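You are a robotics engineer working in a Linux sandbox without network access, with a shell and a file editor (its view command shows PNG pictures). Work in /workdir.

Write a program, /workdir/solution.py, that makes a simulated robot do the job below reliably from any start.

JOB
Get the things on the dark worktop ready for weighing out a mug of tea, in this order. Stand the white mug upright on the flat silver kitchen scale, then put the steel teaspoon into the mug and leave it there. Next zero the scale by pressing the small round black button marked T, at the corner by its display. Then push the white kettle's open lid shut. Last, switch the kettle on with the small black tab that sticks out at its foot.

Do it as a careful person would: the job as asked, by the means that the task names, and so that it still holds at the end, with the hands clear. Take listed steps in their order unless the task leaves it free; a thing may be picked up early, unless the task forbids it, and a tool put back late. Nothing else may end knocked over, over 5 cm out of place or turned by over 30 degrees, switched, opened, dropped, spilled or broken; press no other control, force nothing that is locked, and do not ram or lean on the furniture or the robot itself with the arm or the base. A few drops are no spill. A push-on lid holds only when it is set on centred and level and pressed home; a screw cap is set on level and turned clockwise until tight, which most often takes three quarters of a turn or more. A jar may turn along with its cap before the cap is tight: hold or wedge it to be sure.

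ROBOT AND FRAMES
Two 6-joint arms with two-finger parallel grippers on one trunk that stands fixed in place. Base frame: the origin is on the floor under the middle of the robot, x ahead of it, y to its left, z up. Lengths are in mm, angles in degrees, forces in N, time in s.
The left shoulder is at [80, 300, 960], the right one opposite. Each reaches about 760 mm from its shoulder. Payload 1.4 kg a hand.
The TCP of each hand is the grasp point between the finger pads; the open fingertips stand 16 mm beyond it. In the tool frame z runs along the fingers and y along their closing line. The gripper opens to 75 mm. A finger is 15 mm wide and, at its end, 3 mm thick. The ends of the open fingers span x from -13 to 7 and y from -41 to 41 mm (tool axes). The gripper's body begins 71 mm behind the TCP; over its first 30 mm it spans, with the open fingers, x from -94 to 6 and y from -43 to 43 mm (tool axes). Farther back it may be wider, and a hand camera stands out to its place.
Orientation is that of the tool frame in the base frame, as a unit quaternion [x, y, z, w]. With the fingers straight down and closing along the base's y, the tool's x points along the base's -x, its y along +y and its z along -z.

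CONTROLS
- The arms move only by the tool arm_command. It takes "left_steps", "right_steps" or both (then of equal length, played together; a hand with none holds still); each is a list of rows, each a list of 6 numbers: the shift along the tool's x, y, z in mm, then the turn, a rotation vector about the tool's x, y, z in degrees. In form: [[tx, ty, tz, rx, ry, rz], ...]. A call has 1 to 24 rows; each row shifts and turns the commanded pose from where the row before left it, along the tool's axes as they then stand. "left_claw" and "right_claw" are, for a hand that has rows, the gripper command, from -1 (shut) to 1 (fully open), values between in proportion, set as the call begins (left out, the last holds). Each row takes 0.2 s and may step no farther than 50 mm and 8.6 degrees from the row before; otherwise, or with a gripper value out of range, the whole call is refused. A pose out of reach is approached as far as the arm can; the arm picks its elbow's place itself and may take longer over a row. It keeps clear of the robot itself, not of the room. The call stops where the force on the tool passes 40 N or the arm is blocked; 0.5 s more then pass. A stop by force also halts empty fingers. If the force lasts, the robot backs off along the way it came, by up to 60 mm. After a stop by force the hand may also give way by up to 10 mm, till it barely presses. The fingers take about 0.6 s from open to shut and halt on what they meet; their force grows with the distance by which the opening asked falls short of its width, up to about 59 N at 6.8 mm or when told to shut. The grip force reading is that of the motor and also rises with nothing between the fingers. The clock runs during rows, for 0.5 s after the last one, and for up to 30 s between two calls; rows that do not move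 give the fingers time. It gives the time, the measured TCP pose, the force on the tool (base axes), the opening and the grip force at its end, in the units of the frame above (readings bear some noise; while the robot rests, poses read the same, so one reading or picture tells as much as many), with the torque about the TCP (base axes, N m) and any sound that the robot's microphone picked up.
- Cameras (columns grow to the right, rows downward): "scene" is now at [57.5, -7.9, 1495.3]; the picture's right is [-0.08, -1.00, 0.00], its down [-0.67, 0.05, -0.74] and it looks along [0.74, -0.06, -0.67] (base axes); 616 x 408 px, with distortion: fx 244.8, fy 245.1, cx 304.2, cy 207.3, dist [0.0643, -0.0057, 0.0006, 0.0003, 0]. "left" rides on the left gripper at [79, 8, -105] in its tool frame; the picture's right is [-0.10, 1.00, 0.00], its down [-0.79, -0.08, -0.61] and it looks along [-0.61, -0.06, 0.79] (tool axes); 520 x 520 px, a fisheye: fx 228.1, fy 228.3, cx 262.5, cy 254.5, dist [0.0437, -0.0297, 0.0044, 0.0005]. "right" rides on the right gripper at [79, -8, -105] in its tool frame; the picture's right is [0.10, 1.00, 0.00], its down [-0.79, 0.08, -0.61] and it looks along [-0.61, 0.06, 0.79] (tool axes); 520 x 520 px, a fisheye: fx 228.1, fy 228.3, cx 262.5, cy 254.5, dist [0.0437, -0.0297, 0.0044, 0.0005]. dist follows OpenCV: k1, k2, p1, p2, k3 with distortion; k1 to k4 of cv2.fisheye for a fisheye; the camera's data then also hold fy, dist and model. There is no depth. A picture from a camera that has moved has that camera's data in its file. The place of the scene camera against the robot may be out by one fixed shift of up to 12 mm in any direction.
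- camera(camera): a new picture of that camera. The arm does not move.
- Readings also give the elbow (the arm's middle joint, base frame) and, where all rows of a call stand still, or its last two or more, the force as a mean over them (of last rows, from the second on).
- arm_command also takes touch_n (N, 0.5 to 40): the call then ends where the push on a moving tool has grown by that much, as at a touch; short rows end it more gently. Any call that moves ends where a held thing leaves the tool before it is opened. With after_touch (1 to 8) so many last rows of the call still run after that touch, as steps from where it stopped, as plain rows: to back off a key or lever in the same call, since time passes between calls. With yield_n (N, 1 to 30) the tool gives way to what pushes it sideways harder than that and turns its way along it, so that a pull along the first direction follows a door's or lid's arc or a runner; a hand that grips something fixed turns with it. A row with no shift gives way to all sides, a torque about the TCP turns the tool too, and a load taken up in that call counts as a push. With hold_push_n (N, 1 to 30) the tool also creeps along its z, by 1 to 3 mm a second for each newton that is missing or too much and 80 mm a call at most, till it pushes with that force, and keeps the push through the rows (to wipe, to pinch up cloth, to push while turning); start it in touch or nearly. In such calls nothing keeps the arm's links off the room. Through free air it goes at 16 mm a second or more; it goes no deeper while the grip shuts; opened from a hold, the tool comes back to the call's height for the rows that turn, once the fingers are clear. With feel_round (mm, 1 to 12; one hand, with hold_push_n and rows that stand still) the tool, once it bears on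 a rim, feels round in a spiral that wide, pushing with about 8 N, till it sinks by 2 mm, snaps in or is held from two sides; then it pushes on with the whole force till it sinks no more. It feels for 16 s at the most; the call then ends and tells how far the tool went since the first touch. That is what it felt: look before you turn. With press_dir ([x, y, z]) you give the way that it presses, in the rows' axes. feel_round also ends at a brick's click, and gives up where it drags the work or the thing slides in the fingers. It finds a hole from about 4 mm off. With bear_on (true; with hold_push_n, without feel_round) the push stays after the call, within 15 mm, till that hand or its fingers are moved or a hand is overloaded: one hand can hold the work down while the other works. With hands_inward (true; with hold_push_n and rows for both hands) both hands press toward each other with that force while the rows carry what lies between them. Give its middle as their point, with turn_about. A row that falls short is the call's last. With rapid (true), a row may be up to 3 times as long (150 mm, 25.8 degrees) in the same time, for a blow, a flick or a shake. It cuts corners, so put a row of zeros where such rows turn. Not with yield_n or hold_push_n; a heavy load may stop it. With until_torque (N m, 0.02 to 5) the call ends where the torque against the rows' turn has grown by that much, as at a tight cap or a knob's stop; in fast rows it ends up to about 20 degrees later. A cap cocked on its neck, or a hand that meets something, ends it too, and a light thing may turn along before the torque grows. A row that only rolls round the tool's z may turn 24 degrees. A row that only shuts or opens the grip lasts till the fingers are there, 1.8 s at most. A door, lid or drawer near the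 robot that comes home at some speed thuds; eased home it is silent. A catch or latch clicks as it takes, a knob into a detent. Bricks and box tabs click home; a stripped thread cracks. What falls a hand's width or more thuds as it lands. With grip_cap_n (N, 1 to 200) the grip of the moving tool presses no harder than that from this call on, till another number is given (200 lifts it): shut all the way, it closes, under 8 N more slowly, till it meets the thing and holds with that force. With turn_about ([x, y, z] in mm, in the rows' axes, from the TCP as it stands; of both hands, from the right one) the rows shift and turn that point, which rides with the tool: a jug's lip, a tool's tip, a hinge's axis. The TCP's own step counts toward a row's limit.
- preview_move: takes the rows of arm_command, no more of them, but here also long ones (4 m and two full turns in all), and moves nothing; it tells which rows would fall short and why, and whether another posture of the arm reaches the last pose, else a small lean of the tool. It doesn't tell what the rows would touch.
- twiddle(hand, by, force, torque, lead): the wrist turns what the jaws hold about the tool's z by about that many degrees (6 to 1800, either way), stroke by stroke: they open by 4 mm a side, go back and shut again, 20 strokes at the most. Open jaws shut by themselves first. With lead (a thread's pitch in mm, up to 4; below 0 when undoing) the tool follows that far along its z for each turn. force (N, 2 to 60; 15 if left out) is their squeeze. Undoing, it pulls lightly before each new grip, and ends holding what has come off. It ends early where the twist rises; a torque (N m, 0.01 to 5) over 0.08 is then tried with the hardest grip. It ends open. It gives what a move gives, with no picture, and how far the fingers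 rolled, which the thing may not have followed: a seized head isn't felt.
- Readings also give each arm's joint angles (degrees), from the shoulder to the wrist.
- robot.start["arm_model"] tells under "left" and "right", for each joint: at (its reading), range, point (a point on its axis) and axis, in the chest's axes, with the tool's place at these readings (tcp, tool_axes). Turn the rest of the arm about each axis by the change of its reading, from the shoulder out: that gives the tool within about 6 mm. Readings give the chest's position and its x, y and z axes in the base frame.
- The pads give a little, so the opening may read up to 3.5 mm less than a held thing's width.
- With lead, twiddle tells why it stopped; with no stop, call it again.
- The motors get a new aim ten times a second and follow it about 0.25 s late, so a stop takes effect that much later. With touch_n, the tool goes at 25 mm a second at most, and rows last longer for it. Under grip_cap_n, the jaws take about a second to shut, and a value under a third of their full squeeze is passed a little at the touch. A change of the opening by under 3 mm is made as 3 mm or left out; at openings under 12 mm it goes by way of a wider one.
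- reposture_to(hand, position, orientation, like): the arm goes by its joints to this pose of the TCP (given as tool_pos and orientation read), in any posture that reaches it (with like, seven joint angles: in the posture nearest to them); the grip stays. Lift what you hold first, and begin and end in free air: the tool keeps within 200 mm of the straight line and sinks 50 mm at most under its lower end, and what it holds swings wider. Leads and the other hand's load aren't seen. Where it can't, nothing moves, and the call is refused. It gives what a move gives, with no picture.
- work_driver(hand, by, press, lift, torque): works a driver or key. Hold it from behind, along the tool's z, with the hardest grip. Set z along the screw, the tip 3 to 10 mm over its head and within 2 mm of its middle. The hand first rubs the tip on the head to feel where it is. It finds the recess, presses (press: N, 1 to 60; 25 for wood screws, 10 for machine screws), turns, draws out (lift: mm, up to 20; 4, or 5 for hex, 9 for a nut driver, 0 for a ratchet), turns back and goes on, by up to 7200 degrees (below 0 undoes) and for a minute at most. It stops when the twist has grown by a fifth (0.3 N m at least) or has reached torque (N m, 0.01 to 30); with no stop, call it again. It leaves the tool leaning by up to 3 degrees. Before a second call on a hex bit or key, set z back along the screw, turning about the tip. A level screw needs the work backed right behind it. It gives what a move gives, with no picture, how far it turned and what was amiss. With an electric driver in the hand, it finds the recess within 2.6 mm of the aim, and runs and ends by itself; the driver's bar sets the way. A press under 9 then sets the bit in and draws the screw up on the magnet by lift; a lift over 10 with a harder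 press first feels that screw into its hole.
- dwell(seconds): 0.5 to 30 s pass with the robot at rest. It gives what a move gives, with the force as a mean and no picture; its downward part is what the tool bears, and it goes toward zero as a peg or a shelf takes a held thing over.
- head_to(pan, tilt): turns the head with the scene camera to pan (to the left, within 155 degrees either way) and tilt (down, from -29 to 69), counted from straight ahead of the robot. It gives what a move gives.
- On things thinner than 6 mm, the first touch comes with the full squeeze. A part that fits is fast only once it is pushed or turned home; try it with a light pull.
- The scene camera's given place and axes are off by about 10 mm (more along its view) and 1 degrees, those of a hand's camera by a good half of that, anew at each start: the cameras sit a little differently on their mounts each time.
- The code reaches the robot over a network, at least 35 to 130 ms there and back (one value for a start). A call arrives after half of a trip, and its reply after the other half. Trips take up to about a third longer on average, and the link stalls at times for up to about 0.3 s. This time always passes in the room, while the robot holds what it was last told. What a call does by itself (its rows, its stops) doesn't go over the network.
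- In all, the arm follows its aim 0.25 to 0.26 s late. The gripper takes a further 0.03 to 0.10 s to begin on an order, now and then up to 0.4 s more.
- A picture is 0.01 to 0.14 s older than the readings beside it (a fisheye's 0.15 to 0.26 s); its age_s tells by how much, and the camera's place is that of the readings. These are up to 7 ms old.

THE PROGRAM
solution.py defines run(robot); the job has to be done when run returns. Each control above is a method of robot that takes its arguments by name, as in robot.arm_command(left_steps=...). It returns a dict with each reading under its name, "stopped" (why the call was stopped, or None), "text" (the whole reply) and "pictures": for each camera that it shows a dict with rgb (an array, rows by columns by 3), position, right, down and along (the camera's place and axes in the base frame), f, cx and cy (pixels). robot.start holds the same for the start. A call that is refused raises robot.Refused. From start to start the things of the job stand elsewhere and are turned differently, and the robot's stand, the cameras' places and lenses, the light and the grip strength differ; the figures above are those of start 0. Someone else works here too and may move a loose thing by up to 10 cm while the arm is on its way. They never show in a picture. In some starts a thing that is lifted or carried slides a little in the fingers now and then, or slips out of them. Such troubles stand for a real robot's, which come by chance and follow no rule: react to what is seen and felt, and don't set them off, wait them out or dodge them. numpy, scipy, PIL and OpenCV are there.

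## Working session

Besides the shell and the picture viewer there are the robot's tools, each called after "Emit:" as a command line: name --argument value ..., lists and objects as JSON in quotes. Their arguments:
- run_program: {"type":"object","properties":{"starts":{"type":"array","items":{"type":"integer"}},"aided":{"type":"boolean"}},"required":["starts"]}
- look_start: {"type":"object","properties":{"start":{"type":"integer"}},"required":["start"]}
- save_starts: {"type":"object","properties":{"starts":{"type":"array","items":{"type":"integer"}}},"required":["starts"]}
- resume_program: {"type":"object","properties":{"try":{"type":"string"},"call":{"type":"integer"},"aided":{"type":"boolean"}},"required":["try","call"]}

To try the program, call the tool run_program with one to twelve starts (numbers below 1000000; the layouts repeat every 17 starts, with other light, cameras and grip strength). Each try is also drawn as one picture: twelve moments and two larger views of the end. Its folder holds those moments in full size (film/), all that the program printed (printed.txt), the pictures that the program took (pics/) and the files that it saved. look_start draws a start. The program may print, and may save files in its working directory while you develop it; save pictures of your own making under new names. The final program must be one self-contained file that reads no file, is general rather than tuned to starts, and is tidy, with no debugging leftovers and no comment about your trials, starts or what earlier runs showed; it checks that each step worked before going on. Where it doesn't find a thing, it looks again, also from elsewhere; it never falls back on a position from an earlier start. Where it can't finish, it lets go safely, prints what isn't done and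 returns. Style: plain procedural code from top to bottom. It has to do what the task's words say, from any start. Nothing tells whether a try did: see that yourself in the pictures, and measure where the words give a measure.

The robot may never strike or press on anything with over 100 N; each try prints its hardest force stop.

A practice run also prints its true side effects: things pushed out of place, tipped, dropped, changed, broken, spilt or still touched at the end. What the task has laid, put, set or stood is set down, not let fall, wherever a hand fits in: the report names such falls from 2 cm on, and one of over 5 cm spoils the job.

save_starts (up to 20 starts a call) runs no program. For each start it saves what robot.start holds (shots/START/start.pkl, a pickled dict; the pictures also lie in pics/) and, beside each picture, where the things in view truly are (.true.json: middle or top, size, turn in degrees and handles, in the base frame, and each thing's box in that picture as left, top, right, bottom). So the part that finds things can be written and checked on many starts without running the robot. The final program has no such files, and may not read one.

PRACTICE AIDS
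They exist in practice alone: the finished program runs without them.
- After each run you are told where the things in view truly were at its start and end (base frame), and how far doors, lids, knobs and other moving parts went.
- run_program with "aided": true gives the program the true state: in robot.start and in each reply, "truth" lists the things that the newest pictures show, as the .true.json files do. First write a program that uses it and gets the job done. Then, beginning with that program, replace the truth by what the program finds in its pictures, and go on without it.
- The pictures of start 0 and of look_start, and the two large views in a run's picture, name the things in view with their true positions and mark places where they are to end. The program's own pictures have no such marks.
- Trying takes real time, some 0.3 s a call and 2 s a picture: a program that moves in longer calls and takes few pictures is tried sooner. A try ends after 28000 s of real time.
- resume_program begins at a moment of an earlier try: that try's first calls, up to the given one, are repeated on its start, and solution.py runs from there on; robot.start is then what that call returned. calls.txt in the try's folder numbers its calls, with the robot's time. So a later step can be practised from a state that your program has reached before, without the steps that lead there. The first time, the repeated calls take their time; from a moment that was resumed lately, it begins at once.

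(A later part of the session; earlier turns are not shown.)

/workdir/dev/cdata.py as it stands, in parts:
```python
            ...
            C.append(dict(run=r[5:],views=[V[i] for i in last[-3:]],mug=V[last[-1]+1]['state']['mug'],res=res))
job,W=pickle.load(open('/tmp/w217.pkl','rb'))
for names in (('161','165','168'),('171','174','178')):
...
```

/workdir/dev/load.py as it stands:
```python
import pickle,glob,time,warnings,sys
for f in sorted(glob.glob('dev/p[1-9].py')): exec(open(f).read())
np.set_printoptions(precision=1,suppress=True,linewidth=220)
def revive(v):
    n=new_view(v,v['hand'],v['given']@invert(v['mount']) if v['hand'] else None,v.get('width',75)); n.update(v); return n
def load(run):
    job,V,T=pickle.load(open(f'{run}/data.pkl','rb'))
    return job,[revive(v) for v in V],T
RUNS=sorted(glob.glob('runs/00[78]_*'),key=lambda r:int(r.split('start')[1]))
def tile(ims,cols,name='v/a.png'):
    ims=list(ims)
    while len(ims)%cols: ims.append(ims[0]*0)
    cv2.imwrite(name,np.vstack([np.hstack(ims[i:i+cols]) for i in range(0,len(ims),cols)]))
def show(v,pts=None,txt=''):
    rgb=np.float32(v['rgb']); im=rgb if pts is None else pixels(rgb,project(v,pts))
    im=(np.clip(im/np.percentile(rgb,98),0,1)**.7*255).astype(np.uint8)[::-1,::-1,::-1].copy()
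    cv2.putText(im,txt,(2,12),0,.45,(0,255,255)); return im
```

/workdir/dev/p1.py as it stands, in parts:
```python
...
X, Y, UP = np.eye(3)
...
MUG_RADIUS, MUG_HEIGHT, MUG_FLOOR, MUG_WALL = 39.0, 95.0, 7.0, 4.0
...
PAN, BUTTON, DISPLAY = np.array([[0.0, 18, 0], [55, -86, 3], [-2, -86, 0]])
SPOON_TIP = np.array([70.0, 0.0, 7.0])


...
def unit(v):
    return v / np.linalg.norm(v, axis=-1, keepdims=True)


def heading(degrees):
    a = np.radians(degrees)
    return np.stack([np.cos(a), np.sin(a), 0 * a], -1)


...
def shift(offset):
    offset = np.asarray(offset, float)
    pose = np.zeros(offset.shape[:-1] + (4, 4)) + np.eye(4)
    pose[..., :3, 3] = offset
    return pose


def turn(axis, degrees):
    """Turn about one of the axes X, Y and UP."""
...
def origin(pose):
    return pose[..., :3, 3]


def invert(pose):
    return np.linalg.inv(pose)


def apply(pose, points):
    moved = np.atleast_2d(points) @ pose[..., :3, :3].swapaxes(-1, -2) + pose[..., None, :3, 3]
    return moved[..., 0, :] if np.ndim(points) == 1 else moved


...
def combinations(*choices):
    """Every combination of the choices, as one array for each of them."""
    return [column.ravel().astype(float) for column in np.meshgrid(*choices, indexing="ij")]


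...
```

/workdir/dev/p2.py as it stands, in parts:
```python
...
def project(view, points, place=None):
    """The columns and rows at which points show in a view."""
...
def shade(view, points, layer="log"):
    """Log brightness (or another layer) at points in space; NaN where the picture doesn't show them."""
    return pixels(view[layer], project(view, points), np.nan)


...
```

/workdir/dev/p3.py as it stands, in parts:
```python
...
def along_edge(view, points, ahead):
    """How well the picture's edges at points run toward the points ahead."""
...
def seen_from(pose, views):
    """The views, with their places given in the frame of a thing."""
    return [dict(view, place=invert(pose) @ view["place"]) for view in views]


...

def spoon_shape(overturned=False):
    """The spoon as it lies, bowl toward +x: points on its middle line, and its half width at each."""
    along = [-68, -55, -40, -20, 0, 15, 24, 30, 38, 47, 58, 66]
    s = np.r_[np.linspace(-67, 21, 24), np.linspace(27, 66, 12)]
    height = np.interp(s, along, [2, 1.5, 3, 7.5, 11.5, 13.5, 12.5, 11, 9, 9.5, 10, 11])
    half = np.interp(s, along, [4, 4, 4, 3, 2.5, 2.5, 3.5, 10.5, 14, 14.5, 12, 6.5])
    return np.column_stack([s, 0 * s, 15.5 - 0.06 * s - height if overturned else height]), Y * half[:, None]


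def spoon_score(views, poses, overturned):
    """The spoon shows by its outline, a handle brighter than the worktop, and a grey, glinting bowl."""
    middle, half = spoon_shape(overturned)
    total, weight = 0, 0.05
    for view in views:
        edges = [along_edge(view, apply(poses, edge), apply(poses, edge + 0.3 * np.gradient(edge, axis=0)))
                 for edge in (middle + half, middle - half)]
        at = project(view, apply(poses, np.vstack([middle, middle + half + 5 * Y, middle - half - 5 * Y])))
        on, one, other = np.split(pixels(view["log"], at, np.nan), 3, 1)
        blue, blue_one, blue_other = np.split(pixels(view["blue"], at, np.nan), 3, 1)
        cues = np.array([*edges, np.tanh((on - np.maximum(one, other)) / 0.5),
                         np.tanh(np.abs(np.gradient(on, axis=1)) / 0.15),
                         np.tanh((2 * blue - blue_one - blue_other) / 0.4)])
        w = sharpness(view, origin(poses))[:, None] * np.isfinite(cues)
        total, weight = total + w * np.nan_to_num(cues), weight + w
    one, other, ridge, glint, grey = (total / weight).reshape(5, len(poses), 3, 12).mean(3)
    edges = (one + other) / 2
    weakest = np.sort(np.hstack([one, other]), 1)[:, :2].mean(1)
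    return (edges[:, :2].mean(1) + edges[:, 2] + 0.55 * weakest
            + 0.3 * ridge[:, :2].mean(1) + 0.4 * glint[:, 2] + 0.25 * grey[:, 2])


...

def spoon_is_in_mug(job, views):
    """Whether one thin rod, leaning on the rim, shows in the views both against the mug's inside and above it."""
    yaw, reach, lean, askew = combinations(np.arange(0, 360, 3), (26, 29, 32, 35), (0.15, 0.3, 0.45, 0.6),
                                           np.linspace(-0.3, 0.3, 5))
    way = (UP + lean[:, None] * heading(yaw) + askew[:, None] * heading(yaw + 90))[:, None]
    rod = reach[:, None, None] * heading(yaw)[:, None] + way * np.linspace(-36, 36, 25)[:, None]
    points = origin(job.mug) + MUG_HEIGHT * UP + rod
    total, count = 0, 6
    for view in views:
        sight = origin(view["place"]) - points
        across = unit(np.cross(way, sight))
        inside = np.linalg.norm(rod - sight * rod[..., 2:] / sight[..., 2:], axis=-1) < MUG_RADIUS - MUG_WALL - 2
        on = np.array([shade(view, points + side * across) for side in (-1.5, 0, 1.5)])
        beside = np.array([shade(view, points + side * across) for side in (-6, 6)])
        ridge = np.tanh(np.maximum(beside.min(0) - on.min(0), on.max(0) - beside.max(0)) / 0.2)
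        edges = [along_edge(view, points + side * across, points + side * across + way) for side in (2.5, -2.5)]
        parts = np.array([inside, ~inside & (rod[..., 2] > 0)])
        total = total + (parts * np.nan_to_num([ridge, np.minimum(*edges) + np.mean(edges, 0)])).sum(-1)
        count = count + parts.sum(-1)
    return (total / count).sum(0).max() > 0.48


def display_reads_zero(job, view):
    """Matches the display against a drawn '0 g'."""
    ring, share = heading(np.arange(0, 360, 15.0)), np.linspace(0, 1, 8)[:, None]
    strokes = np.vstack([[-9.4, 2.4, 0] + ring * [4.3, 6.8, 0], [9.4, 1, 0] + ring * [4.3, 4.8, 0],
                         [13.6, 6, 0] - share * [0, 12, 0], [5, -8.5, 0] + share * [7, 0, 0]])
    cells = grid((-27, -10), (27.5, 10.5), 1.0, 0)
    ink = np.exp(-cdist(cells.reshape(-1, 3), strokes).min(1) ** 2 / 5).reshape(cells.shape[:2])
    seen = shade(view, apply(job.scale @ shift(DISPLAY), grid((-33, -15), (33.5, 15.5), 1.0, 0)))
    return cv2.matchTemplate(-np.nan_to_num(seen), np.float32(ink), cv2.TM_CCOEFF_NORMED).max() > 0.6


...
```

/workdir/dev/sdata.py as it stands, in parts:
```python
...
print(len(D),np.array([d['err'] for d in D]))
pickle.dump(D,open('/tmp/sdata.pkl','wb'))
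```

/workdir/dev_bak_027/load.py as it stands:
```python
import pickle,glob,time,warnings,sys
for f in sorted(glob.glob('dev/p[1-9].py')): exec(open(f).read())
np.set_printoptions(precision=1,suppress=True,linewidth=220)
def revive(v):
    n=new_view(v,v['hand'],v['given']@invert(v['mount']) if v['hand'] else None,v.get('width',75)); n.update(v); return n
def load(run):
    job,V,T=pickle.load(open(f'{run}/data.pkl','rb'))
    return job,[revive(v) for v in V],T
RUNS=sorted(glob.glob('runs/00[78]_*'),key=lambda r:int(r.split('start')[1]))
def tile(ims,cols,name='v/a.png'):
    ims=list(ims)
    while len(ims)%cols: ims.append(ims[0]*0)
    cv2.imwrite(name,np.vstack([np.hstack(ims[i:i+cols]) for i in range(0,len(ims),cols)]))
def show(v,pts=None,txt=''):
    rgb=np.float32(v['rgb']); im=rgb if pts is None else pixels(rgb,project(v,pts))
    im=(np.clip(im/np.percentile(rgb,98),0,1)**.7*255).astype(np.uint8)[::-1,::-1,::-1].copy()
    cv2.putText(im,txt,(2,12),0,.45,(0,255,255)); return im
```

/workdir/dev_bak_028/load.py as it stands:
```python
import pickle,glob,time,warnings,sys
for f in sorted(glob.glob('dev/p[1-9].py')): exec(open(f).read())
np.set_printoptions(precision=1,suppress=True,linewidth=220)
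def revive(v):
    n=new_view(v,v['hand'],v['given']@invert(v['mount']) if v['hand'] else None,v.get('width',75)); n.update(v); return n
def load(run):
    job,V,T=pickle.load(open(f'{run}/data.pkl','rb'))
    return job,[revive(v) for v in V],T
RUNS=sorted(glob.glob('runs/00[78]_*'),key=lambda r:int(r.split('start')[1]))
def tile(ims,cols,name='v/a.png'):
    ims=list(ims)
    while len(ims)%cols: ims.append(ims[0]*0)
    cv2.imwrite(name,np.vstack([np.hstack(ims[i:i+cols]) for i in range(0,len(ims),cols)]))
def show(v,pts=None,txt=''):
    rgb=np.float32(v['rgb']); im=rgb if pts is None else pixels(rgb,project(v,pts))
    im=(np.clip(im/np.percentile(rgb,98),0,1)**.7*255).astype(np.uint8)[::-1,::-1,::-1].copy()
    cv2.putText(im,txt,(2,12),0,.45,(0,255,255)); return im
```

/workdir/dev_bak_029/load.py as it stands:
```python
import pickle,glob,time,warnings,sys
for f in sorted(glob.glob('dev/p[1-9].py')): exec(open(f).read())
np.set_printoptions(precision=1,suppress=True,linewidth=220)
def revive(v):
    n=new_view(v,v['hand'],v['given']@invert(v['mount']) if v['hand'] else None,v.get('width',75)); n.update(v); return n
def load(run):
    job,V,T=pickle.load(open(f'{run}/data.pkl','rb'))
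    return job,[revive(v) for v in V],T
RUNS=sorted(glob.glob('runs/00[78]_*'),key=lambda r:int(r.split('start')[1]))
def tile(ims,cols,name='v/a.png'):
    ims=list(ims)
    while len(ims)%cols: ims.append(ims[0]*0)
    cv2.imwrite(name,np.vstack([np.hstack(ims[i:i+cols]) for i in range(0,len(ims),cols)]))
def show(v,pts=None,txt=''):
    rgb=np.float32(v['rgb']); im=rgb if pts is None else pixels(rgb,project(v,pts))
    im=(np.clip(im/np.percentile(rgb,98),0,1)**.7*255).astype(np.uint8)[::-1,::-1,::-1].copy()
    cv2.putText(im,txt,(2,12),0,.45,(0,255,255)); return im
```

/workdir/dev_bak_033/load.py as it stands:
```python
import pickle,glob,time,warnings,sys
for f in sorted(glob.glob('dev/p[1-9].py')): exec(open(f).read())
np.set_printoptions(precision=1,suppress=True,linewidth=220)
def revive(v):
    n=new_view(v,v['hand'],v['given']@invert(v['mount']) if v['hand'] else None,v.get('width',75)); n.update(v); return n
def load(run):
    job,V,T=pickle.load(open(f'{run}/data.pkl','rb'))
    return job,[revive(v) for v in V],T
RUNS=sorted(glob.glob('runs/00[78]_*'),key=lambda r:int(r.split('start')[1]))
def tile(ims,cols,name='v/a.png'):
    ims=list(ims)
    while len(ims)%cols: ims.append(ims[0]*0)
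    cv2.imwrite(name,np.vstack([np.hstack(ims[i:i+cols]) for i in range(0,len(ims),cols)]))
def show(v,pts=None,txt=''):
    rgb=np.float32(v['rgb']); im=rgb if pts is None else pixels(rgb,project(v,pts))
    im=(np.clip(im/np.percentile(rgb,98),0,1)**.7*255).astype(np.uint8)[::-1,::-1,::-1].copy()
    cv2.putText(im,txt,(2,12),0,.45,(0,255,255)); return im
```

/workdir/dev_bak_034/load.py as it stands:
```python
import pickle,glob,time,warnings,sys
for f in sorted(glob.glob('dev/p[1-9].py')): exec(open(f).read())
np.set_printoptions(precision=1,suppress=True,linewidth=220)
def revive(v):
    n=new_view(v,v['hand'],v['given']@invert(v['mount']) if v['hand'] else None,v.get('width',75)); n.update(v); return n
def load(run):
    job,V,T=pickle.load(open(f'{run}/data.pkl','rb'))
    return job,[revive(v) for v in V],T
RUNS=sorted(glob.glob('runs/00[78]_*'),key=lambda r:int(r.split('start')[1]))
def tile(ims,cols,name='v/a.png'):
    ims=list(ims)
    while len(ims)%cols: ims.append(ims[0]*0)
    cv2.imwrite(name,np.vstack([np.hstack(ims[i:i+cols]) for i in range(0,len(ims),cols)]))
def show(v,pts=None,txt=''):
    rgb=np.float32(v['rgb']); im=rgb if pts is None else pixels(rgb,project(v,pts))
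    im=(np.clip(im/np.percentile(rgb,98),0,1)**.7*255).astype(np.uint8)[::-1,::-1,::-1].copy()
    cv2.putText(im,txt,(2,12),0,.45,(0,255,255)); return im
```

View /tmp/a.png

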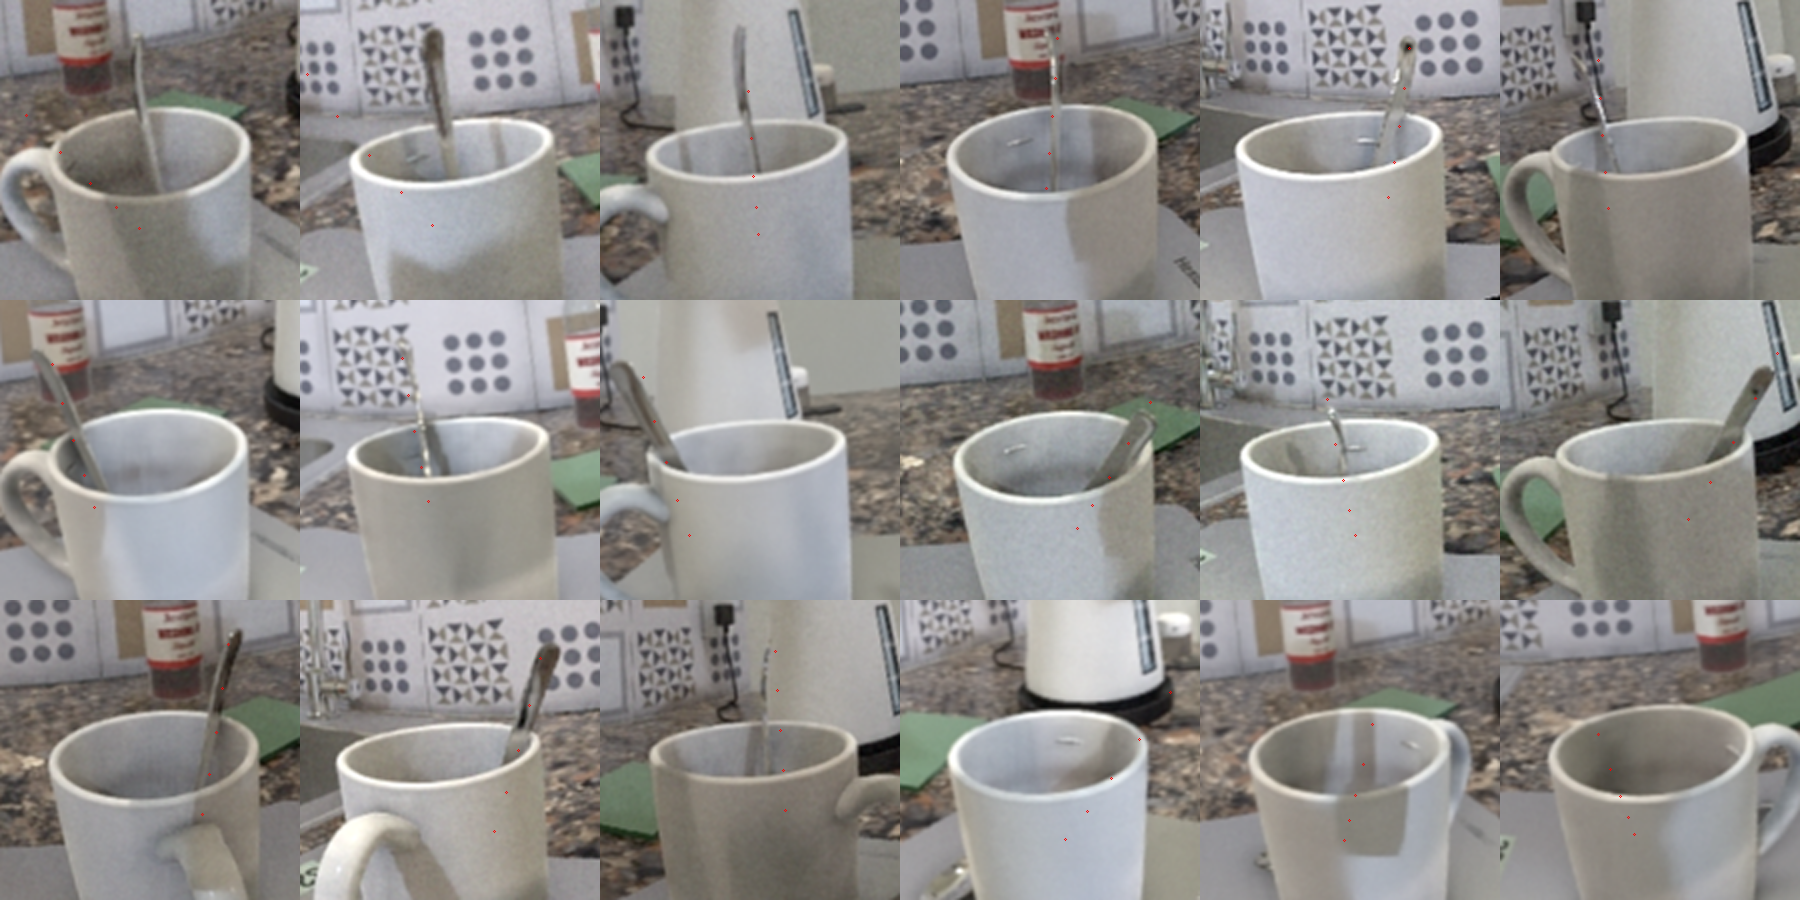

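```bash
cd /workdir; cat > /tmp/c.py <<'E'
def silhouette(view, poses, part):
    middle, half = (p[part] for p in spoon_shape())
    across = unit(np.cross(X, apply(invert(poses), origin(view["place"]))[:, None] - middle))
    return middle, across, [middle + half[:, 1:2] * unit(np.minimum(side, Y) * [0, 1, 0.5]) * [0, 1, 0.5] for side in (across, -across)]
def cues(views, poses):
    total,count=0,0
    for view in views:
        middle,across,edges=silhouette(view,poses,slice(0,20))
        pts=apply(poses,middle); sight=origin(view['place'])-pts; rod=pts-MUG_HEIGHT*UP
        r=np.linalg.norm(rod - sight * rod[..., 2:] / sight[..., 2:], axis=-1)
        inside=r<MUG_RADIUS-MUG_WALL-1; above=~inside&(rod[...,2]>0)
        e=[along_edge(view,apply(poses,ed),apply(poses,ed+.3*np.gradient(middle,axis=0))) for ed in edges]
        on=shade(view,apply(poses,(edges[0]+edges[1])/2)); b=np.array([shade(view,apply(poses,ed+2.5*s*across)) for ed,s in zip(edges,(1,-1))])
        ridge=np.tanh(np.maximum(b.min(0)-on,on-b.max(0))/.25)
        c=np.nan_to_num([np.minimum(*e),np.mean(e,0),ridge]); parts=np.array([inside,above])
        total=total+(parts[:,None]*c).sum(-1); count=count+parts.sum(-1)[:,None]
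    return total/(count+5)
def agg(c):
    s=(c*np.array([1,1,.5])[:,None]).sum(1); return s.mean(0)*.5+s.min(0)*.5
def check(mug,views):
    views=seen_from(shift(origin(mug)),views)
    def poses(P):
        yaw,reach,lean,askew,spin,up=P.T
        return turn(UP,yaw)@shift(reach[:,None]*X+MUG_HEIGHT*UP)@turn(X,askew)@turn(Y,90+lean)@turn(X,spin)@shift(np.column_stack([25-up,0*up,0*up-6.4]))
    P=np.column_stack(combinations(np.arange(0,360,4),33,(8,16,24,32),(-16,-8,0,8,16),(0,90,180,270),0))
    s=agg(cues(views,poses(P))); ch=np.column_stack(combinations(*[(-1,0,1)]*5,0))*[2,1.5,3,3,20,0]; out=[]
    for p in P[np.argsort(-s)[:8]]:
        for size in (1,1,.5):
            Q=p+size*ch; c=cues(views,poses(Q)); t=agg(c); p=Q[t.argmax()]
        out.append((t.max(),c[...,t.argmax()],p,s.max()))
    return max(out,key=lambda e:e[0])
E
cat > /tmp/t.py <<'E'
exec(open('dev/load.py').read()); exec(open('/tmp/c.py').read())
C=pickle.load(open('/tmp/cdata.pkl','rb'))
from multiprocessing import Pool
cv2.setNumThreads(1)
def f(c): return check(c['mug'],[revive(v) for v in c['views']])
R=Pool(2).map(f,C); pickle.dump(R,open('/tmp/cres.pkl','wb'))
for pos in (True,False):
    I=sorted([i for i,c in enumerate(C) if (c['res']=='True')==pos],key=lambda i:R[i][0]*(1 if pos else -1))
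    print(pos,np.round(100*np.array([R[i][0] for i in I])).astype(int)[:50])
    print(' coarse',np.sort(np.round(100*np.array([R[i][3] for i in I])).astype(int))[::1 if pos else -1][:20])
    for i in I[:6]: print('  ',i,C[i]['run'],(100*R[i][1]).round().ravel(),R[i][2])
E
export OMP_NUM_THREADS=1; time python3 /tmp/t.py
```

```text
True [32 33 35 36 38 38 41 41 41 41 42 42 44 44 44 45 45 46 47 47 48 48 49 50 51 52 52 54 54 55 57 57 57 57 59 60 61 61 61 61 62 63 63 64 65 66 66 68 69 69]
 coarse [15 20 21 22 22 23 23 26 26 26 26 27 27 27 28 29 29 29 30 30]
   132 033_start208 [ 7. 13. 15.  5. 18. 41.] [344.  36.  11.  11.  90.   0.]
   76 027_start118 [11. 19. 58.  3. 15. 12.] [ 65.   33.8  29.    1.5 270.    0. ]
   92 028_start125 [ 18.  26. -21.   6.  15.  35.] [125.   33.   36.5 -23.5 170.    0. ]
   96 028_start140 [12. 15. 16.  4. 20. 34.] [346.   36.8  12.5  -8.  270.    0. ]
   138 033_start211 [ 8. 14. 25.  4. 21. 43.] [342.   33.8   6.5  -6.  270.    0. ]
   86 028_start122 [12. 22. -1. 13. 24. 32.] [292.   33.8  27.    8.   90.    0. ]
False [61 56 48 47 45 42 42 41 41 40 38 37 37 36 36 35 35 33 33 32 32 31 31 31 29 29 27 26 25 25 24 24 24 23 23 23 23 22 22 22 22 22 22 22 21 21 20 20 20 20]
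 coarse [26 25 24 23 22 20 20 20 20 18 18 17 17 16 16 16 16 16 15 14]
   46 026_start76 [22. 32. 21. 17. 25. 34.] [128.   33.8  39.5 -23.5 170.    0. ]
   150 034_start217 [22. 29. 14.  8. 21. 52.] [174.   33.8  39.5  22.  200.    0. ]
   53 026_start79 [19. 23. 10.  6. 17. 50.] [172.   35.2  39.5  20.5 190.    0. ]
   149 034_start217 [ 33.  37. -28.   9.  21.  27.] [161.   33.8  36.5  23.5 200.    0. ]
   147 035_start217 [22. 29. -6.  6. 15. 47.] [117.   32.2  30.5 -23.5 190.    0. ]
   48 026_start76 [ 26.  34. -18.   4.  15.  39.] [124.   34.5  39.5 -20.5 160.    0. ]
real	1m6.717s
user	2m3.182s
sys	0m7.192s
```

```bash
cd /workdir; cat > /tmp/c2.py <<'E'
HY=combinations(np.arange(0, 360, 3), (27, 30, 33), (0.15, 0.3, 0.45, 0.6), np.linspace(-0.3, 0.3, 5))
def percue(mug, views):
    yaw, reach, lean, askew = HY
    way = (UP + lean[:, None] * heading(yaw) + askew[:, None] * heading(yaw + 90))[:, None]
    rod = reach[:, None, None] * heading(yaw)[:, None] + way * np.linspace(-24, 36, 21)[:, None]
    points = origin(mug) + MUG_HEIGHT * UP + rod
    out=[]
    for view in views:
        sight = origin(view["place"]) - points
        across = np.cross(way, unit(sight)); length=np.linalg.norm(across,axis=-1); across=unit(across)
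        foot=rod - sight * rod[..., 2:] / sight[..., 2:]
        r=np.linalg.norm(foot, axis=-1)
        inside=(r<MUG_RADIUS-MUG_WALL-4); above=(r>MUG_RADIUS+3)&(rod[...,2]>0); rim=~inside&~above&(rod[...,2]>0)
        offs=np.arange(-7.5,7.6,1.5)
        L=np.array([shade(view,points+o*across) for o in offs]); E=np.array([along_edge(view,points+o*across,points+o*across+way) for o in offs[1:-1]])
        on=L[4:7]; beside=L[[1,9]]
        ridge = np.maximum(beside.min(0) - on.min(0), on.max(0) - beside.max(0))
        c=[np.tanh(ridge/.2),np.tanh(ridge/.5),np.tanh((beside.min(0) - on.min(0))/.3)]
        e1,e2=E[1:4].max(0),E[5:8].max(0)
        c+= [np.minimum(e1,e2),(e1+e2)/2,E[2:7].mean(0),E[[0,-1]].mean(0), np.tanh(np.abs(np.gradient(on.mean(0),axis=-1))/.1)-np.tanh(np.abs(np.gradient(beside,axis=-1))/.1).mean(0)]
        w=np.array([inside,above,rim])*length
        out.append(np.concatenate([(w[:,None]*np.nan_to_num(c)).sum(-1),w.sum(-1)[:,None]],1))
    return np.float16(out)   # view, part, cue(+count), hypothesis
E
cat > /tmp/t.py <<'E'
exec(open('dev/load.py').read()); exec(open('/tmp/c2.py').read())
C=pickle.load(open('/tmp/cdata.pkl','rb'))
from multiprocessing import Pool
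cv2.setNumThreads(1)
def f(c): return percue(c['mug'],[revive(v) for v in c['views']])
np.save('/tmp/cues.npy',np.array(Pool(2).map(f,C))); np.save('/tmp/pos.npy',np.array([c['res']=='True' for c in C]))
E
export OMP_NUM_THREADS=1; time python3 /tmp/t.py; cat > /tmp/o.py <<'E'
import numpy as np
np.set_printoptions(precision=2,suppress=True,linewidth=200)
A=np.load('/tmp/cues.npy'); pos=np.load('/tmp/pos.npy')
T=A.astype(np.float32).sum(1)   # case, part, cue, hyp
def ev(W,k=6,mode='pool',show=False):
    num=np.einsum('pc,npch->nph',W,T[:,:,:-1])
    s=(num.sum(1)/(T[:,:,-1].sum(1)+k) if mode=='pool' else (num/(T[:,:,-1]+k)).sum(1)).max(1)
    p,n=np.sort(s[pos]),np.sort(s[~pos])[::-1]
    if show: print(mode,'pos',p[:8],'neg',n[:8],'med',np.median(p),np.median(n))
    return (p[:6].mean()-n[:6].mean())/(np.median(p)-np.median(n))
names='ridge.2 ridge.5 dark emin emean ecentre eouter glint'.split()
for part in range(3):
    r=[]
    for c in range(8):
        W=np.zeros((3,8),np.float32);W[part,c]=1; r.append(ev(W))
    print(part,dict(zip(names,np.round(r,2).tolist())))
rng=np.random.default_rng(0)
for mode in('pool','parts'):
    W=np.zeros((3,8),np.float32);W[:,1]=1;W[:,4]=1;best=ev(W,mode=mode,show=True)
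    for it in range(3):
        for p in range(3):
            for c in range(8):
                for d in(1,-1):
                    V=W.copy();V[p,c]+=d*.5
                    e=ev(V,mode=mode)
                    if e>best+.008: best,W=e,V;break
    print(mode,best);print(W);ev(W,mode=mode,show=True)
E
time python3 /tmp/o.py
```

```text
0 {'ridge.2': -0.7900000214576721, 'ridge.5': -0.47999998927116394, 'dark': -0.6499999761581421, 'emin': -0.2800000011920929, 'emean': -0.4300000071525574, 'ecentre': -0.3400000035762787, 'eouter': -0.8199999928474426, 'glint': -1.340000033378601}
1 {'ridge.2': -7.329999923706055, 'ridge.5': -4.03000020980835, 'dark': 7.619999885559082, 'emin': -0.800000011920929, 'emean': -1.1100000143051147, 'ecentre': -0.5400000214576721, 'eouter': 26.969999313354492, 'glint': 4.300000190734863}
2 {'ridge.2': -0.9100000262260437, 'ridge.5': -0.7099999785423279, 'dark': -0.9700000286102295, 'emin': -1.2699999809265137, 'emean': -0.9900000095367432, 'ecentre': -0.9700000286102295, 'eouter': -1.649999976158142, 'glint': -2.2300000190734863}
pool pos [0.53 0.55 0.58 0.58 0.59 0.59 0.6  0.63] neg [0.58 0.55 0.55 0.54 0.54 0.53 0.53 0.53] med 0.76144564 0.46254075
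pool 0.34908253
[[ 0.5  1.5  0.   0.   1.   0.5  1.   0. ]
 [ 0.   1.  -0.5  0.   1.   0.5  0.   0. ]
 [ 0.   1.   0.   0.   1.   0.  -0.5  0. ]]
pool pos [0.75 0.78 0.81 0.83 0.84 0.84 0.84 0.84] neg [0.87 0.62 0.6  0.6  0.6  0.6  0.59 0.59] med 1.0039032 0.540583
parts pos [1.06 1.08 1.11 1.15 1.2  1.21 1.22 1.28] neg [0.99 0.98 0.98 0.96 0.96 0.94 0.91 0.89] med 1.60362 0.76415426
parts 0.5319178
[[ 0.   0.5  0.   0.   1.5  0.5  0.5  0.5]
 [ 0.   1.  -0.5  0.5  1.5  0.5 -0.5  0. ]
 [ 0.   1.   0.5  0.   0.5  0.   0.   0. ]]
parts pos [1.58 1.61 1.7  1.75 1.75 1.78 1.8  1.81] neg [1.15 1.15 1.13 1.12 1.1  1.09 1.09 1.08] med 2.0750945 0.99990106
real	1m48.133s
user	3m24.298s
sys	0m4.183s

real	0m8.223s
user	0m6.728s
sys	0m1.481s
```

```bash
cd /workdir; cat > /tmp/o2.py <<'E'
exec(open('/tmp/o.py').read().split("names=")[0])
import itertools
res=[]
for k in(6,12):
  for r,em,mn,ce,gl,rim in itertools.product((.5,1),(1,2),(0,1),(0,1),(0,.5),(.5,1)):
    W=np.zeros((3,8),np.float32);W[:,1]=r;W[:,4]=em;W[:,3]=mn;W[:,5]=ce;W[:,7]=gl;W[2]*=rim
    res.append((ev(W,k,'parts'),k,r,em,mn,ce,gl,rim,W))
res.sort(key=lambda e:-e[0])
for e in res[:6]+[e for e in res if e[4]==e[5]==e[6]==0][:6]: print('%.2f'%e[0],e[1:-1],end=' '); ev(e[-1],e[1],'parts',True)
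E
python3 /tmp/o2.py
```

```text
0.42 (12, 1, 2, 0, 1, 0.5, 1) parts pos [1.42 1.51 1.59 1.6  1.64 1.64 1.68 1.7 ] neg [1.16 1.1  1.05 1.04 1.04 1.03 1.02 1.02] med 2.0857003 0.903099
0.41 (12, 0.5, 1, 0, 1, 0.5, 1) parts pos [0.79 0.85 0.86 0.89 0.9  0.92 0.92 0.93] neg [0.64 0.61 0.6  0.59 0.58 0.58 0.57 0.57] med 1.1551098 0.503636
0.40 (12, 1, 1, 0, 1, 0.5, 1) parts pos [1.02 1.06 1.12 1.12 1.13 1.15 1.17 1.18] neg [0.83 0.78 0.77 0.76 0.76 0.75 0.75 0.75] med 1.4606622 0.6509793
0.40 (12, 1, 2, 0, 1, 0, 1) parts pos [1.45 1.48 1.58 1.63 1.68 1.7  1.72 1.73] neg [1.21 1.06 1.04 1.04 1.03 1.03 1.02 1.01] med 2.1861565 0.8786078
0.40 (12, 0.5, 2, 0, 0, 0.5, 1) parts pos [1.05 1.12 1.14 1.17 1.2  1.21 1.23 1.23] neg [0.87 0.87 0.87 0.84 0.82 0.81 0.81 0.81] med 1.4916868 0.7217461
0.39 (12, 0.5, 1, 0, 1, 0, 1) parts pos [0.84 0.84 0.86 0.92 0.92 0.96 0.98 0.98] neg [0.64 0.59 0.59 0.58 0.57 0.55 0.55 0.55] med 1.2441088 0.4792813
0.38 (12, 0.5, 2, 0, 0, 0, 1) parts pos [1.05 1.11 1.17 1.18 1.2  1.27 1.29 1.29] neg [0.9  0.85 0.82 0.8  0.79 0.79 0.78 0.78] med 1.5839005 0.6919947
0.36 (12, 0.5, 1, 0, 0, 0, 1) parts pos [0.65 0.65 0.69 0.71 0.74 0.75 0.75 0.76] neg [0.57 0.5  0.5  0.49 0.49 0.49 0.48 0.48] med 0.9501993 0.42113334
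0.36 (12, 1, 2, 0, 0, 0, 1) parts pos [1.29 1.31 1.38 1.41 1.48 1.49 1.5  1.52] neg [1.13 1.   1.   0.98 0.98 0.97 0.96 0.96] med 1.9003986 0.8422667
0.35 (12, 0.5, 1, 0, 0, 0, 0.5) parts pos [0.61 0.63 0.66 0.66 0.67 0.72 0.72 0.72] neg [0.55 0.49 0.48 0.48 0.48 0.48 0.47 0.47] med 0.88871855 0.4154319
0.35 (12, 1, 2, 0, 0, 0, 0.5) parts pos [1.21 1.26 1.32 1.32 1.33 1.44 1.44 1.45] neg [1.1  0.98 0.97 0.96 0.95 0.95 0.94 0.94] med 1.7774371 0.8308638
0.34 (12, 0.5, 2, 0, 0, 0, 0.5) parts pos [1.03 1.07 1.07 1.11 1.13 1.16 1.17 1.22] neg [0.88 0.81 0.81 0.81 0.8  0.8  0.8  0.78] med 1.4892105 0.6779187
```

```bash
cd /workdir; python3 - <<'E'
import re
s=open('dev/p3.py').read()
a=s.index('def spoon_is_in_mug'); b=s.index('def display_reads_zero')
new='''def tip_offset(view, held, on_edge):
    """How far the held spoon's tip is, in the tool's axes, from where the grip should have put it.

    The pinch may roll the spoon onto its edge and let it droop. The hand's camera sees the tip's
    side well but its distance only roughly, so the offset along the fingers is kept small.
    """
    droop, swing, slide, roll = combinations(np.arange(-16, 33, 4), np.arange(-9, 9, 0.5), np.arange(-12, 13, 2),
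                                             90 * on_edge + np.array([0, 180]))
    pinch, planned = np.array([2.0, 0, 9]), invert(held)
    pitch = np.degrees(np.arctan2(planned[2, 0], planned[0, 0])) + droop
    poses = (shift(pinch) @ turn(Y, HANDLE_SLOPE - pitch) @ turn(UP, swing) @ turn(X, roll) @ shift(slide[:, None] * X)
             @ turn(Y, HANDLE_SLOPE) @ shift(-apply(held, pinch)))
    middle, half = spoon_shape()
    across = unit(np.cross(X, apply(invert(poses), origin(view["place"]))[:, None] - middle[14:]))
    score, section = 0, np.array([0, 1, 0.5])
    for side in (across, -across):
        edge = apply(poses, middle[14:] + half[14:, 1:2] * section * unit(section * np.minimum(side, Y)))
        lengths = np.linalg.norm(np.gradient(project(view, edge), axis=1), axis=-1)
        score += (lengths * np.nan_to_num(along_edge(view, edge, edge + np.gradient(edge, axis=1)) - 0.12)).sum(1)
    tip = np.average(apply(poses, SPOON_TIP), 0, np.exp((score - score.max()) / 3))
    return np.clip(tip - apply(planned, SPOON_TIP), [0, -20, -4], [0, 20, 14])


def spoon_is_in_mug(job, views):
    """Whether one thin rod shows in the views against the mug's inside, across its far rim, and above that."""
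    yaw, reach, lean, askew = combinations(np.arange(0, 360, 3), (27, 30, 33), (0.15, 0.3, 0.45, 0.6),
                                           np.linspace(-0.3, 0.3, 5))
    way = (UP + lean[:, None] * heading(yaw) + askew[:, None] * heading(yaw + 90))[:, None]
    rod = reach[:, None, None] * heading(yaw)[:, None] + way * np.linspace(-24, 36, 21)[:, None]
    points = origin(job.mug) + MUG_HEIGHT * UP + rod
    total, weight = 0, 12
    for view in views:
        sight = unit(origin(view["place"]) - points)
        across = np.cross(way, sight)
        strip = points + np.linspace(-6, 6, 9)[:, None, None, None] * unit(across)
        light, edges = shade(view, strip), along_edge(view, strip, strip + way)
        on, beside = light[3:6], light[[0, 8]]
        ridge = np.tanh(np.maximum(beside.min(0) - on.min(0), on.max(0) - beside.max(0)) / 0.5)
        score = np.nan_to_num(ridge + edges[1:4].max(0) + edges[5:8].max(0) + edges[2:7].mean(0))
        radius, high = np.linalg.norm(rod - sight * rod[..., 2:] / sight[..., 2:], axis=-1), rod[..., 2] > 0
        inside, beyond = radius < MUG_RADIUS - MUG_WALL - 4, radius > MUG_RADIUS + 3
        parts = np.array([inside, high & ~inside & ~beyond, high & beyond]) * np.linalg.norm(across, axis=-1)
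        total, weight = total + (parts * score).sum(-1), weight + parts.sum(-1)
    return (total / weight).sum(0).max() > 1.28


'''
open('dev/p3.py','w').write(s[:a]+new+s[b:])
s=open('dev/p1.py').read()
s=s.replace("SPOON_TIP = np.array([70.0, 0.0, 7.0])\n","SPOON_TIP, HANDLE_SLOPE = np.array([70.0, 0.0, 7.0]), 10.0\n")
open('dev/p1.py','w').write(s)
E
awk 'length>120' dev/p[1-9].py; cat > /tmp/t.py <<'E'
exec(open('dev/load.py').read())
import inspect
src=open('dev/p3.py').read(); src=src[src.index('def tip_offset'):src.index('def display_reads_zero')]
exec(src.replace('return np.clip(tip - apply(planned, SPOON_TIP), [0, -20, -4], [0, 20, 14])','return [np.average(apply(poses, SPOON_TIP), 0, np.exp((score - score.max()) / T))-apply(planned, SPOON_TIP) for T in (1,3,6)]').replace('.max() > 1.28','.max()'))
D=pickle.load(open('/tmp/sdata.pkl','rb')); job,W=pickle.load(open('/tmp/w217.pkl','rb'))
v=W['145_right']; v['width']=2.0
D=[dict(run='034_217',view=v,held=D[-1]['held'],mount=job.mount['right'])]+D[:-1]
rows=[];t=time.time()
for d in D:
    v=revive({k:x for k,x in d['view'].items() if k not in('log','blue','grain')}); v['place']=d['mount']
    e=tip_offset(v,d['held'],v['width']<4)
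    rows.append((v['width']>4,'%-10s '%d['run'].replace('start','')+' '.join('(%3.0f %3.0f)'%tuple(x[1:]) for x in e)))
print((time.time()-t)/len(D))
A=[r for f,r in rows if f];B=[r for f,r in rows if not f]
for i in range(max(len(A),len(B))): print(A[i] if i<len(A) else ' '*45,' | ',B[i] if i<len(B) else '')
C=pickle.load(open('/tmp/cdata.pkl','rb'))
from multiprocessing import Pool
cv2.setNumThreads(1)
def f(c): return spoon_is_in_mug(SimpleNamespace(mug=c['mug']),[revive(v) for v in c['views']])
s=100*np.array(Pool(2).map(f,C)); pos=np.array([c['res']=='True' for c in C]); print(np.sort(s[pos])[:8],np.sort(s[~pos])[-8:],s[-2:])
E
export OMP_NUM_THREADS=1; time python3 /tmp/t.py
```

```text
0.29105791946252185
025_106    (  6   7) (  6   7) (  6  11)  |  034_217    (-10   4) ( -2   4) (  1   3)
027_110    (  4  20) (  3  16) (  3  17)  |  025_89     ( 13 -34) (  8 -20) (  1   1)
027_111    (  1  21) (  1  20) (  2  17)  |  025_92     (-14 -25) (-13 -24) ( -8 -13)
027_113    (  4  28) (  4  32) (  4  30)  |  027_112    (-15   2) (-13  -2) ( -4  -3)
027_114    (  9   0) (  7   1) (  3   5)  |  027_115    ( 16 -11) ( 14  -9) ( 11   1)
027_116    ( -2 -12) ( -2  -4) ( -1   7)  |  027_118    ( -6  14) ( -6  14) ( -6  11)
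027_117    ( -3  13) ( -3  13) ( -1  11)  |  027_119    (-14  -2) ( -7 -10) ( -2  -5)
027_120    (  4  23) (  4  21) (  3  18)  |  028_121    ( 10  17) (  8  14) (  4   7)
027_72     ( -2 -25) ( -2  -4) ( -4   4)  |  028_122    ( 13 -32) ( 13 -29) (  7 -12)
028_124    (  2   5) (  2   4) (  2   5)  |  028_123    ( 12 -20) (  9 -18) (  2  -6)
028_125    ( -0   1) ( -0   0) (  0   0)  |  028_126    ( 12 -35) (  9 -25) (  4  -8)
029_11093  (  0   0) (  0   3) (  1   7)  |  028_140    ( -5  31) ( -2  13) (  6   2)
029_2007   (  6  19) (  6  16) (  6  17)  |  028_143    (  9 -33) (  8  -7) (  6   2)
029_4021   (  1  -0) (  1  -0) (  1   3)  |  028_157    ( 13 -44) ( 11 -39) (  1 -10)
029_5037   (  4  -0) (  4   4) (  4  18)  |  028_160    (-14 -26) (-14 -26) ( -8 -17)
029_6043   (  1  -1) (  1  -1) (  1   2)  |  029_1003   ( 16 -45) ( 11 -35) (  2  -9)
029_7051   (  2 -13) (  1   1) (  2   5)  |  029_10091  (-17   0) (-15  -0) (-10   2)
033_205    (  2  13) (  2  13) (  1  13)  |  029_8069   ( 16  13) (  8   8) (  4   5)
033_207    (  6  -6) (  6  -6) (  5   5)  |  029_9071   (  2  18) ( -2   5) ( -1   1)
033_209    (  3   1) (  3   3) (  3   4)  |  033_204    (  4 -16) (  2  -6) ( -2  -1)
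033_212    (  0  -1) (  0   0) (  1   7)  |  033_206    (-15 -24) (-15 -23) ( -7 -11)
033_213    ( -8 -23) ( -4   4) ( -1   8)  |  033_208    (-14 -16) ( -2 -12) (  5  -3)
033_214    ( -0   5) ( -1   3) ( -2   3)  |  033_210    ( 11 -20) ( 10 -11) (  8   6)
033_215    (  6  39) (  6  40) (  4  27)  |  033_211    (-12 -11) ( -4 -16) ( -3  -6)
[145.3 148.  157.7 163.  168.3 170.3 171.5 172.9] [101.2 102.  102.8 102.9 103.9 104.4 105.9 120.8] [ 96.  102.8]
real	2m2.513s
user	3m30.112s
sys	0m14.184s
```

```bash
cd /workdir; python3 - <<'E'
s=open('dev/p3.py').read()
a=s.index('def spoon_shape'); b=s.index('def spoon_score')
s=s[:a]+'''def spoon_shape(overturned=False, s=np.r_[np.linspace(-67, 21, 24), np.linspace(27, 66, 12)]):
    """The spoon as it lies, bowl toward +x: points on its middle line at x = s, and its half width at each."""
    along = [-68, -55, -40, -20, 0, 10, 18, 24, 30, 38, 47, 58, 66, 69]
    height = np.interp(s, along, [2, 1.5, 3, 7.3, 11, 12.9, 13.7, 12.7, 11.1, 9.5, 9.2, 9.4, 9.5, 9.5])
    half = np.interp(s, along, [4, 4, 4, 3, 2.5, 2.4, 2.4, 3.5, 10, 13.8, 14.3, 11.8, 6.5, 1.5])
    return np.column_stack([s, 0 * s, 15.5 - 0.06 * s - height if overturned else height]), Y * half[:, None]


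'''+s[b:]
a=s.index('    droop, swing, slide, roll = comb'); b=s.index('    tip = np.average')
s=s[:a]+'''    pinch, planned = np.array([2.0, 0, 9]), invert(held)
    droop, swing, roll, slide, aside = combinations(np.arange(-12, 33, 4), np.arange(-9, 9, 0.6), (0, 180),
                                                    np.arange(-10, 13, 2), (-1, 0, 1))
    pitch = np.degrees(np.arctan2(planned[2, 0], planned[0, 0])) + droop
    poses = (shift(pinch + aside[:, None] * Y) @ turn(Y, HANDLE_SLOPE - pitch) @ turn(UP, swing)
             @ turn(X, roll + 90 * on_edge) @ turn(Y, HANDLE_SLOPE)
             @ shift(-spoon_shape(s=apply(held, pinch)[0] - slide)[0]))
    middle, half = spoon_shape(s=np.r_[-12:24:3, 24:70:2, 69.0])
    across = unit(np.cross(X, apply(invert(poses), origin(view["place"]))[:, None] - middle))
    score, section = 0, np.array([0, 1, 0.5])
    for side in (across, -across):
        edge = apply(poses, middle + half[:, 1:2] * section * unit(section * np.minimum(side, Y)))
        lengths = np.linalg.norm(np.gradient(project(view, edge), axis=1), axis=-1)
        score += (lengths * np.nan_to_num(along_edge(view, edge, edge + np.gradient(edge, axis=1)) - 0.12)).sum(1)
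'''+s[b:]
open('dev/p3.py','w').write(s)
t=open('/tmp/t.py').read(); open('/tmp/t.py','w').write(t[:t.index("C=pickle")])
E
python3 /tmp/t.py
```

```text
0.8896010567744573
025_106    (  7  -1) (  7  -1) (  6  -1)  |  034_217    ( 14  19) ( 14  19) ( 13  16)
027_110    (  5  10) (  5  12) (  4  13)  |  025_89     (-13  -2) (-12  -5) ( -7   2)
027_111    (  0   4) (  1   4) (  1   8)  |  025_92     (-16   6) (-16   8) (-15   8)
027_113    (  4  -7) (  4  -7) (  4  -1)  |  027_112    (-14 -12) (-14 -14) (-12 -10)
027_114    ( -0   4) ( -0   4) (  1   8)  |  027_115    ( 19  21) ( 19  24) ( 14  17)
027_116    ( -3   2) ( -3  -3) ( -3  -2)  |  027_118    (-15 -23) (-15 -18) (-15 -15)
027_117    ( -3  10) ( -3  10) ( -2  11)  |  027_119    ( 16 -13) ( 15 -20) ( 12 -12)
027_120    (  4  -7) (  4  -6) (  4  -2)  |  028_121    (-16  -4) (-16  -5) (-14  -2)
027_72     ( -2   6) ( -2   5) ( -2   1)  |  028_122    ( 14 -13) ( 14   6) ( 14   7)
028_124    (  1  -9) (  1  -8) (  1  -6)  |  028_123    (-16   9) (-14   2) (-11   3)
028_125    ( -0  -7) ( -0  -6) ( -0  -4)  |  028_126    (-15   8) (-15   9) (-10   5)
029_11093  (  0  -7) (  0  -7) (  0  -5)  |  028_140    (-12  -2) (-12  -1) ( -8   1)
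029_2007   (  5  -8) (  5  -7) (  6  -1)  |  028_143    (-15   4) (-15   4) ( -9   4)
029_4021   (  1  -6) (  1  -4) (  1  -2)  |  028_157    (-16  -0) (-13  -4) ( -7   2)
029_5037   (  4  -1) (  4  -2) (  4   1)  |  028_160    (-13 -24) (-13 -21) (-13 -16)
029_6043   (  1   3) (  1   1) (  1   1)  |  029_1003   ( 18 -27) ( 17 -24) ( 13 -11)
029_7051   ( -3  18) ( -2  16) (  1  13)  |  029_10091  (-16 -22) (-15 -20) (-13  -5)
033_205    (  2  -0) (  2   2) (  2   5)  |  029_8069   ( 21  30) ( 19  19) ( 14  13)
033_207    (  3   3) (  4  -3) (  5   1)  |  029_9071   (-15 -12) (-15 -12) (-15 -10)
033_209    (  4  -9) (  4  -8) (  4  -6)  |  033_204    ( 12 -11) ( 12 -10) ( 10  -8)
033_212    ( -0   3) (  0   4) (  1  11)  |  033_206    (-15 -25) (-15 -17) (-10   1)
033_213    (  0  41) (  1  29) (  1  14)  |  033_208    (-16 -12) (-13   1) ( -5   5)
033_214    (  0   5) ( -0   3) ( -0   3)  |  033_210    (-12   6) (-12   8) ( -7   7)
033_215    (  6  11) (  6  11) (  5  14)  |  033_211    (-14  -7) (-14  -3) (-11   3)
```

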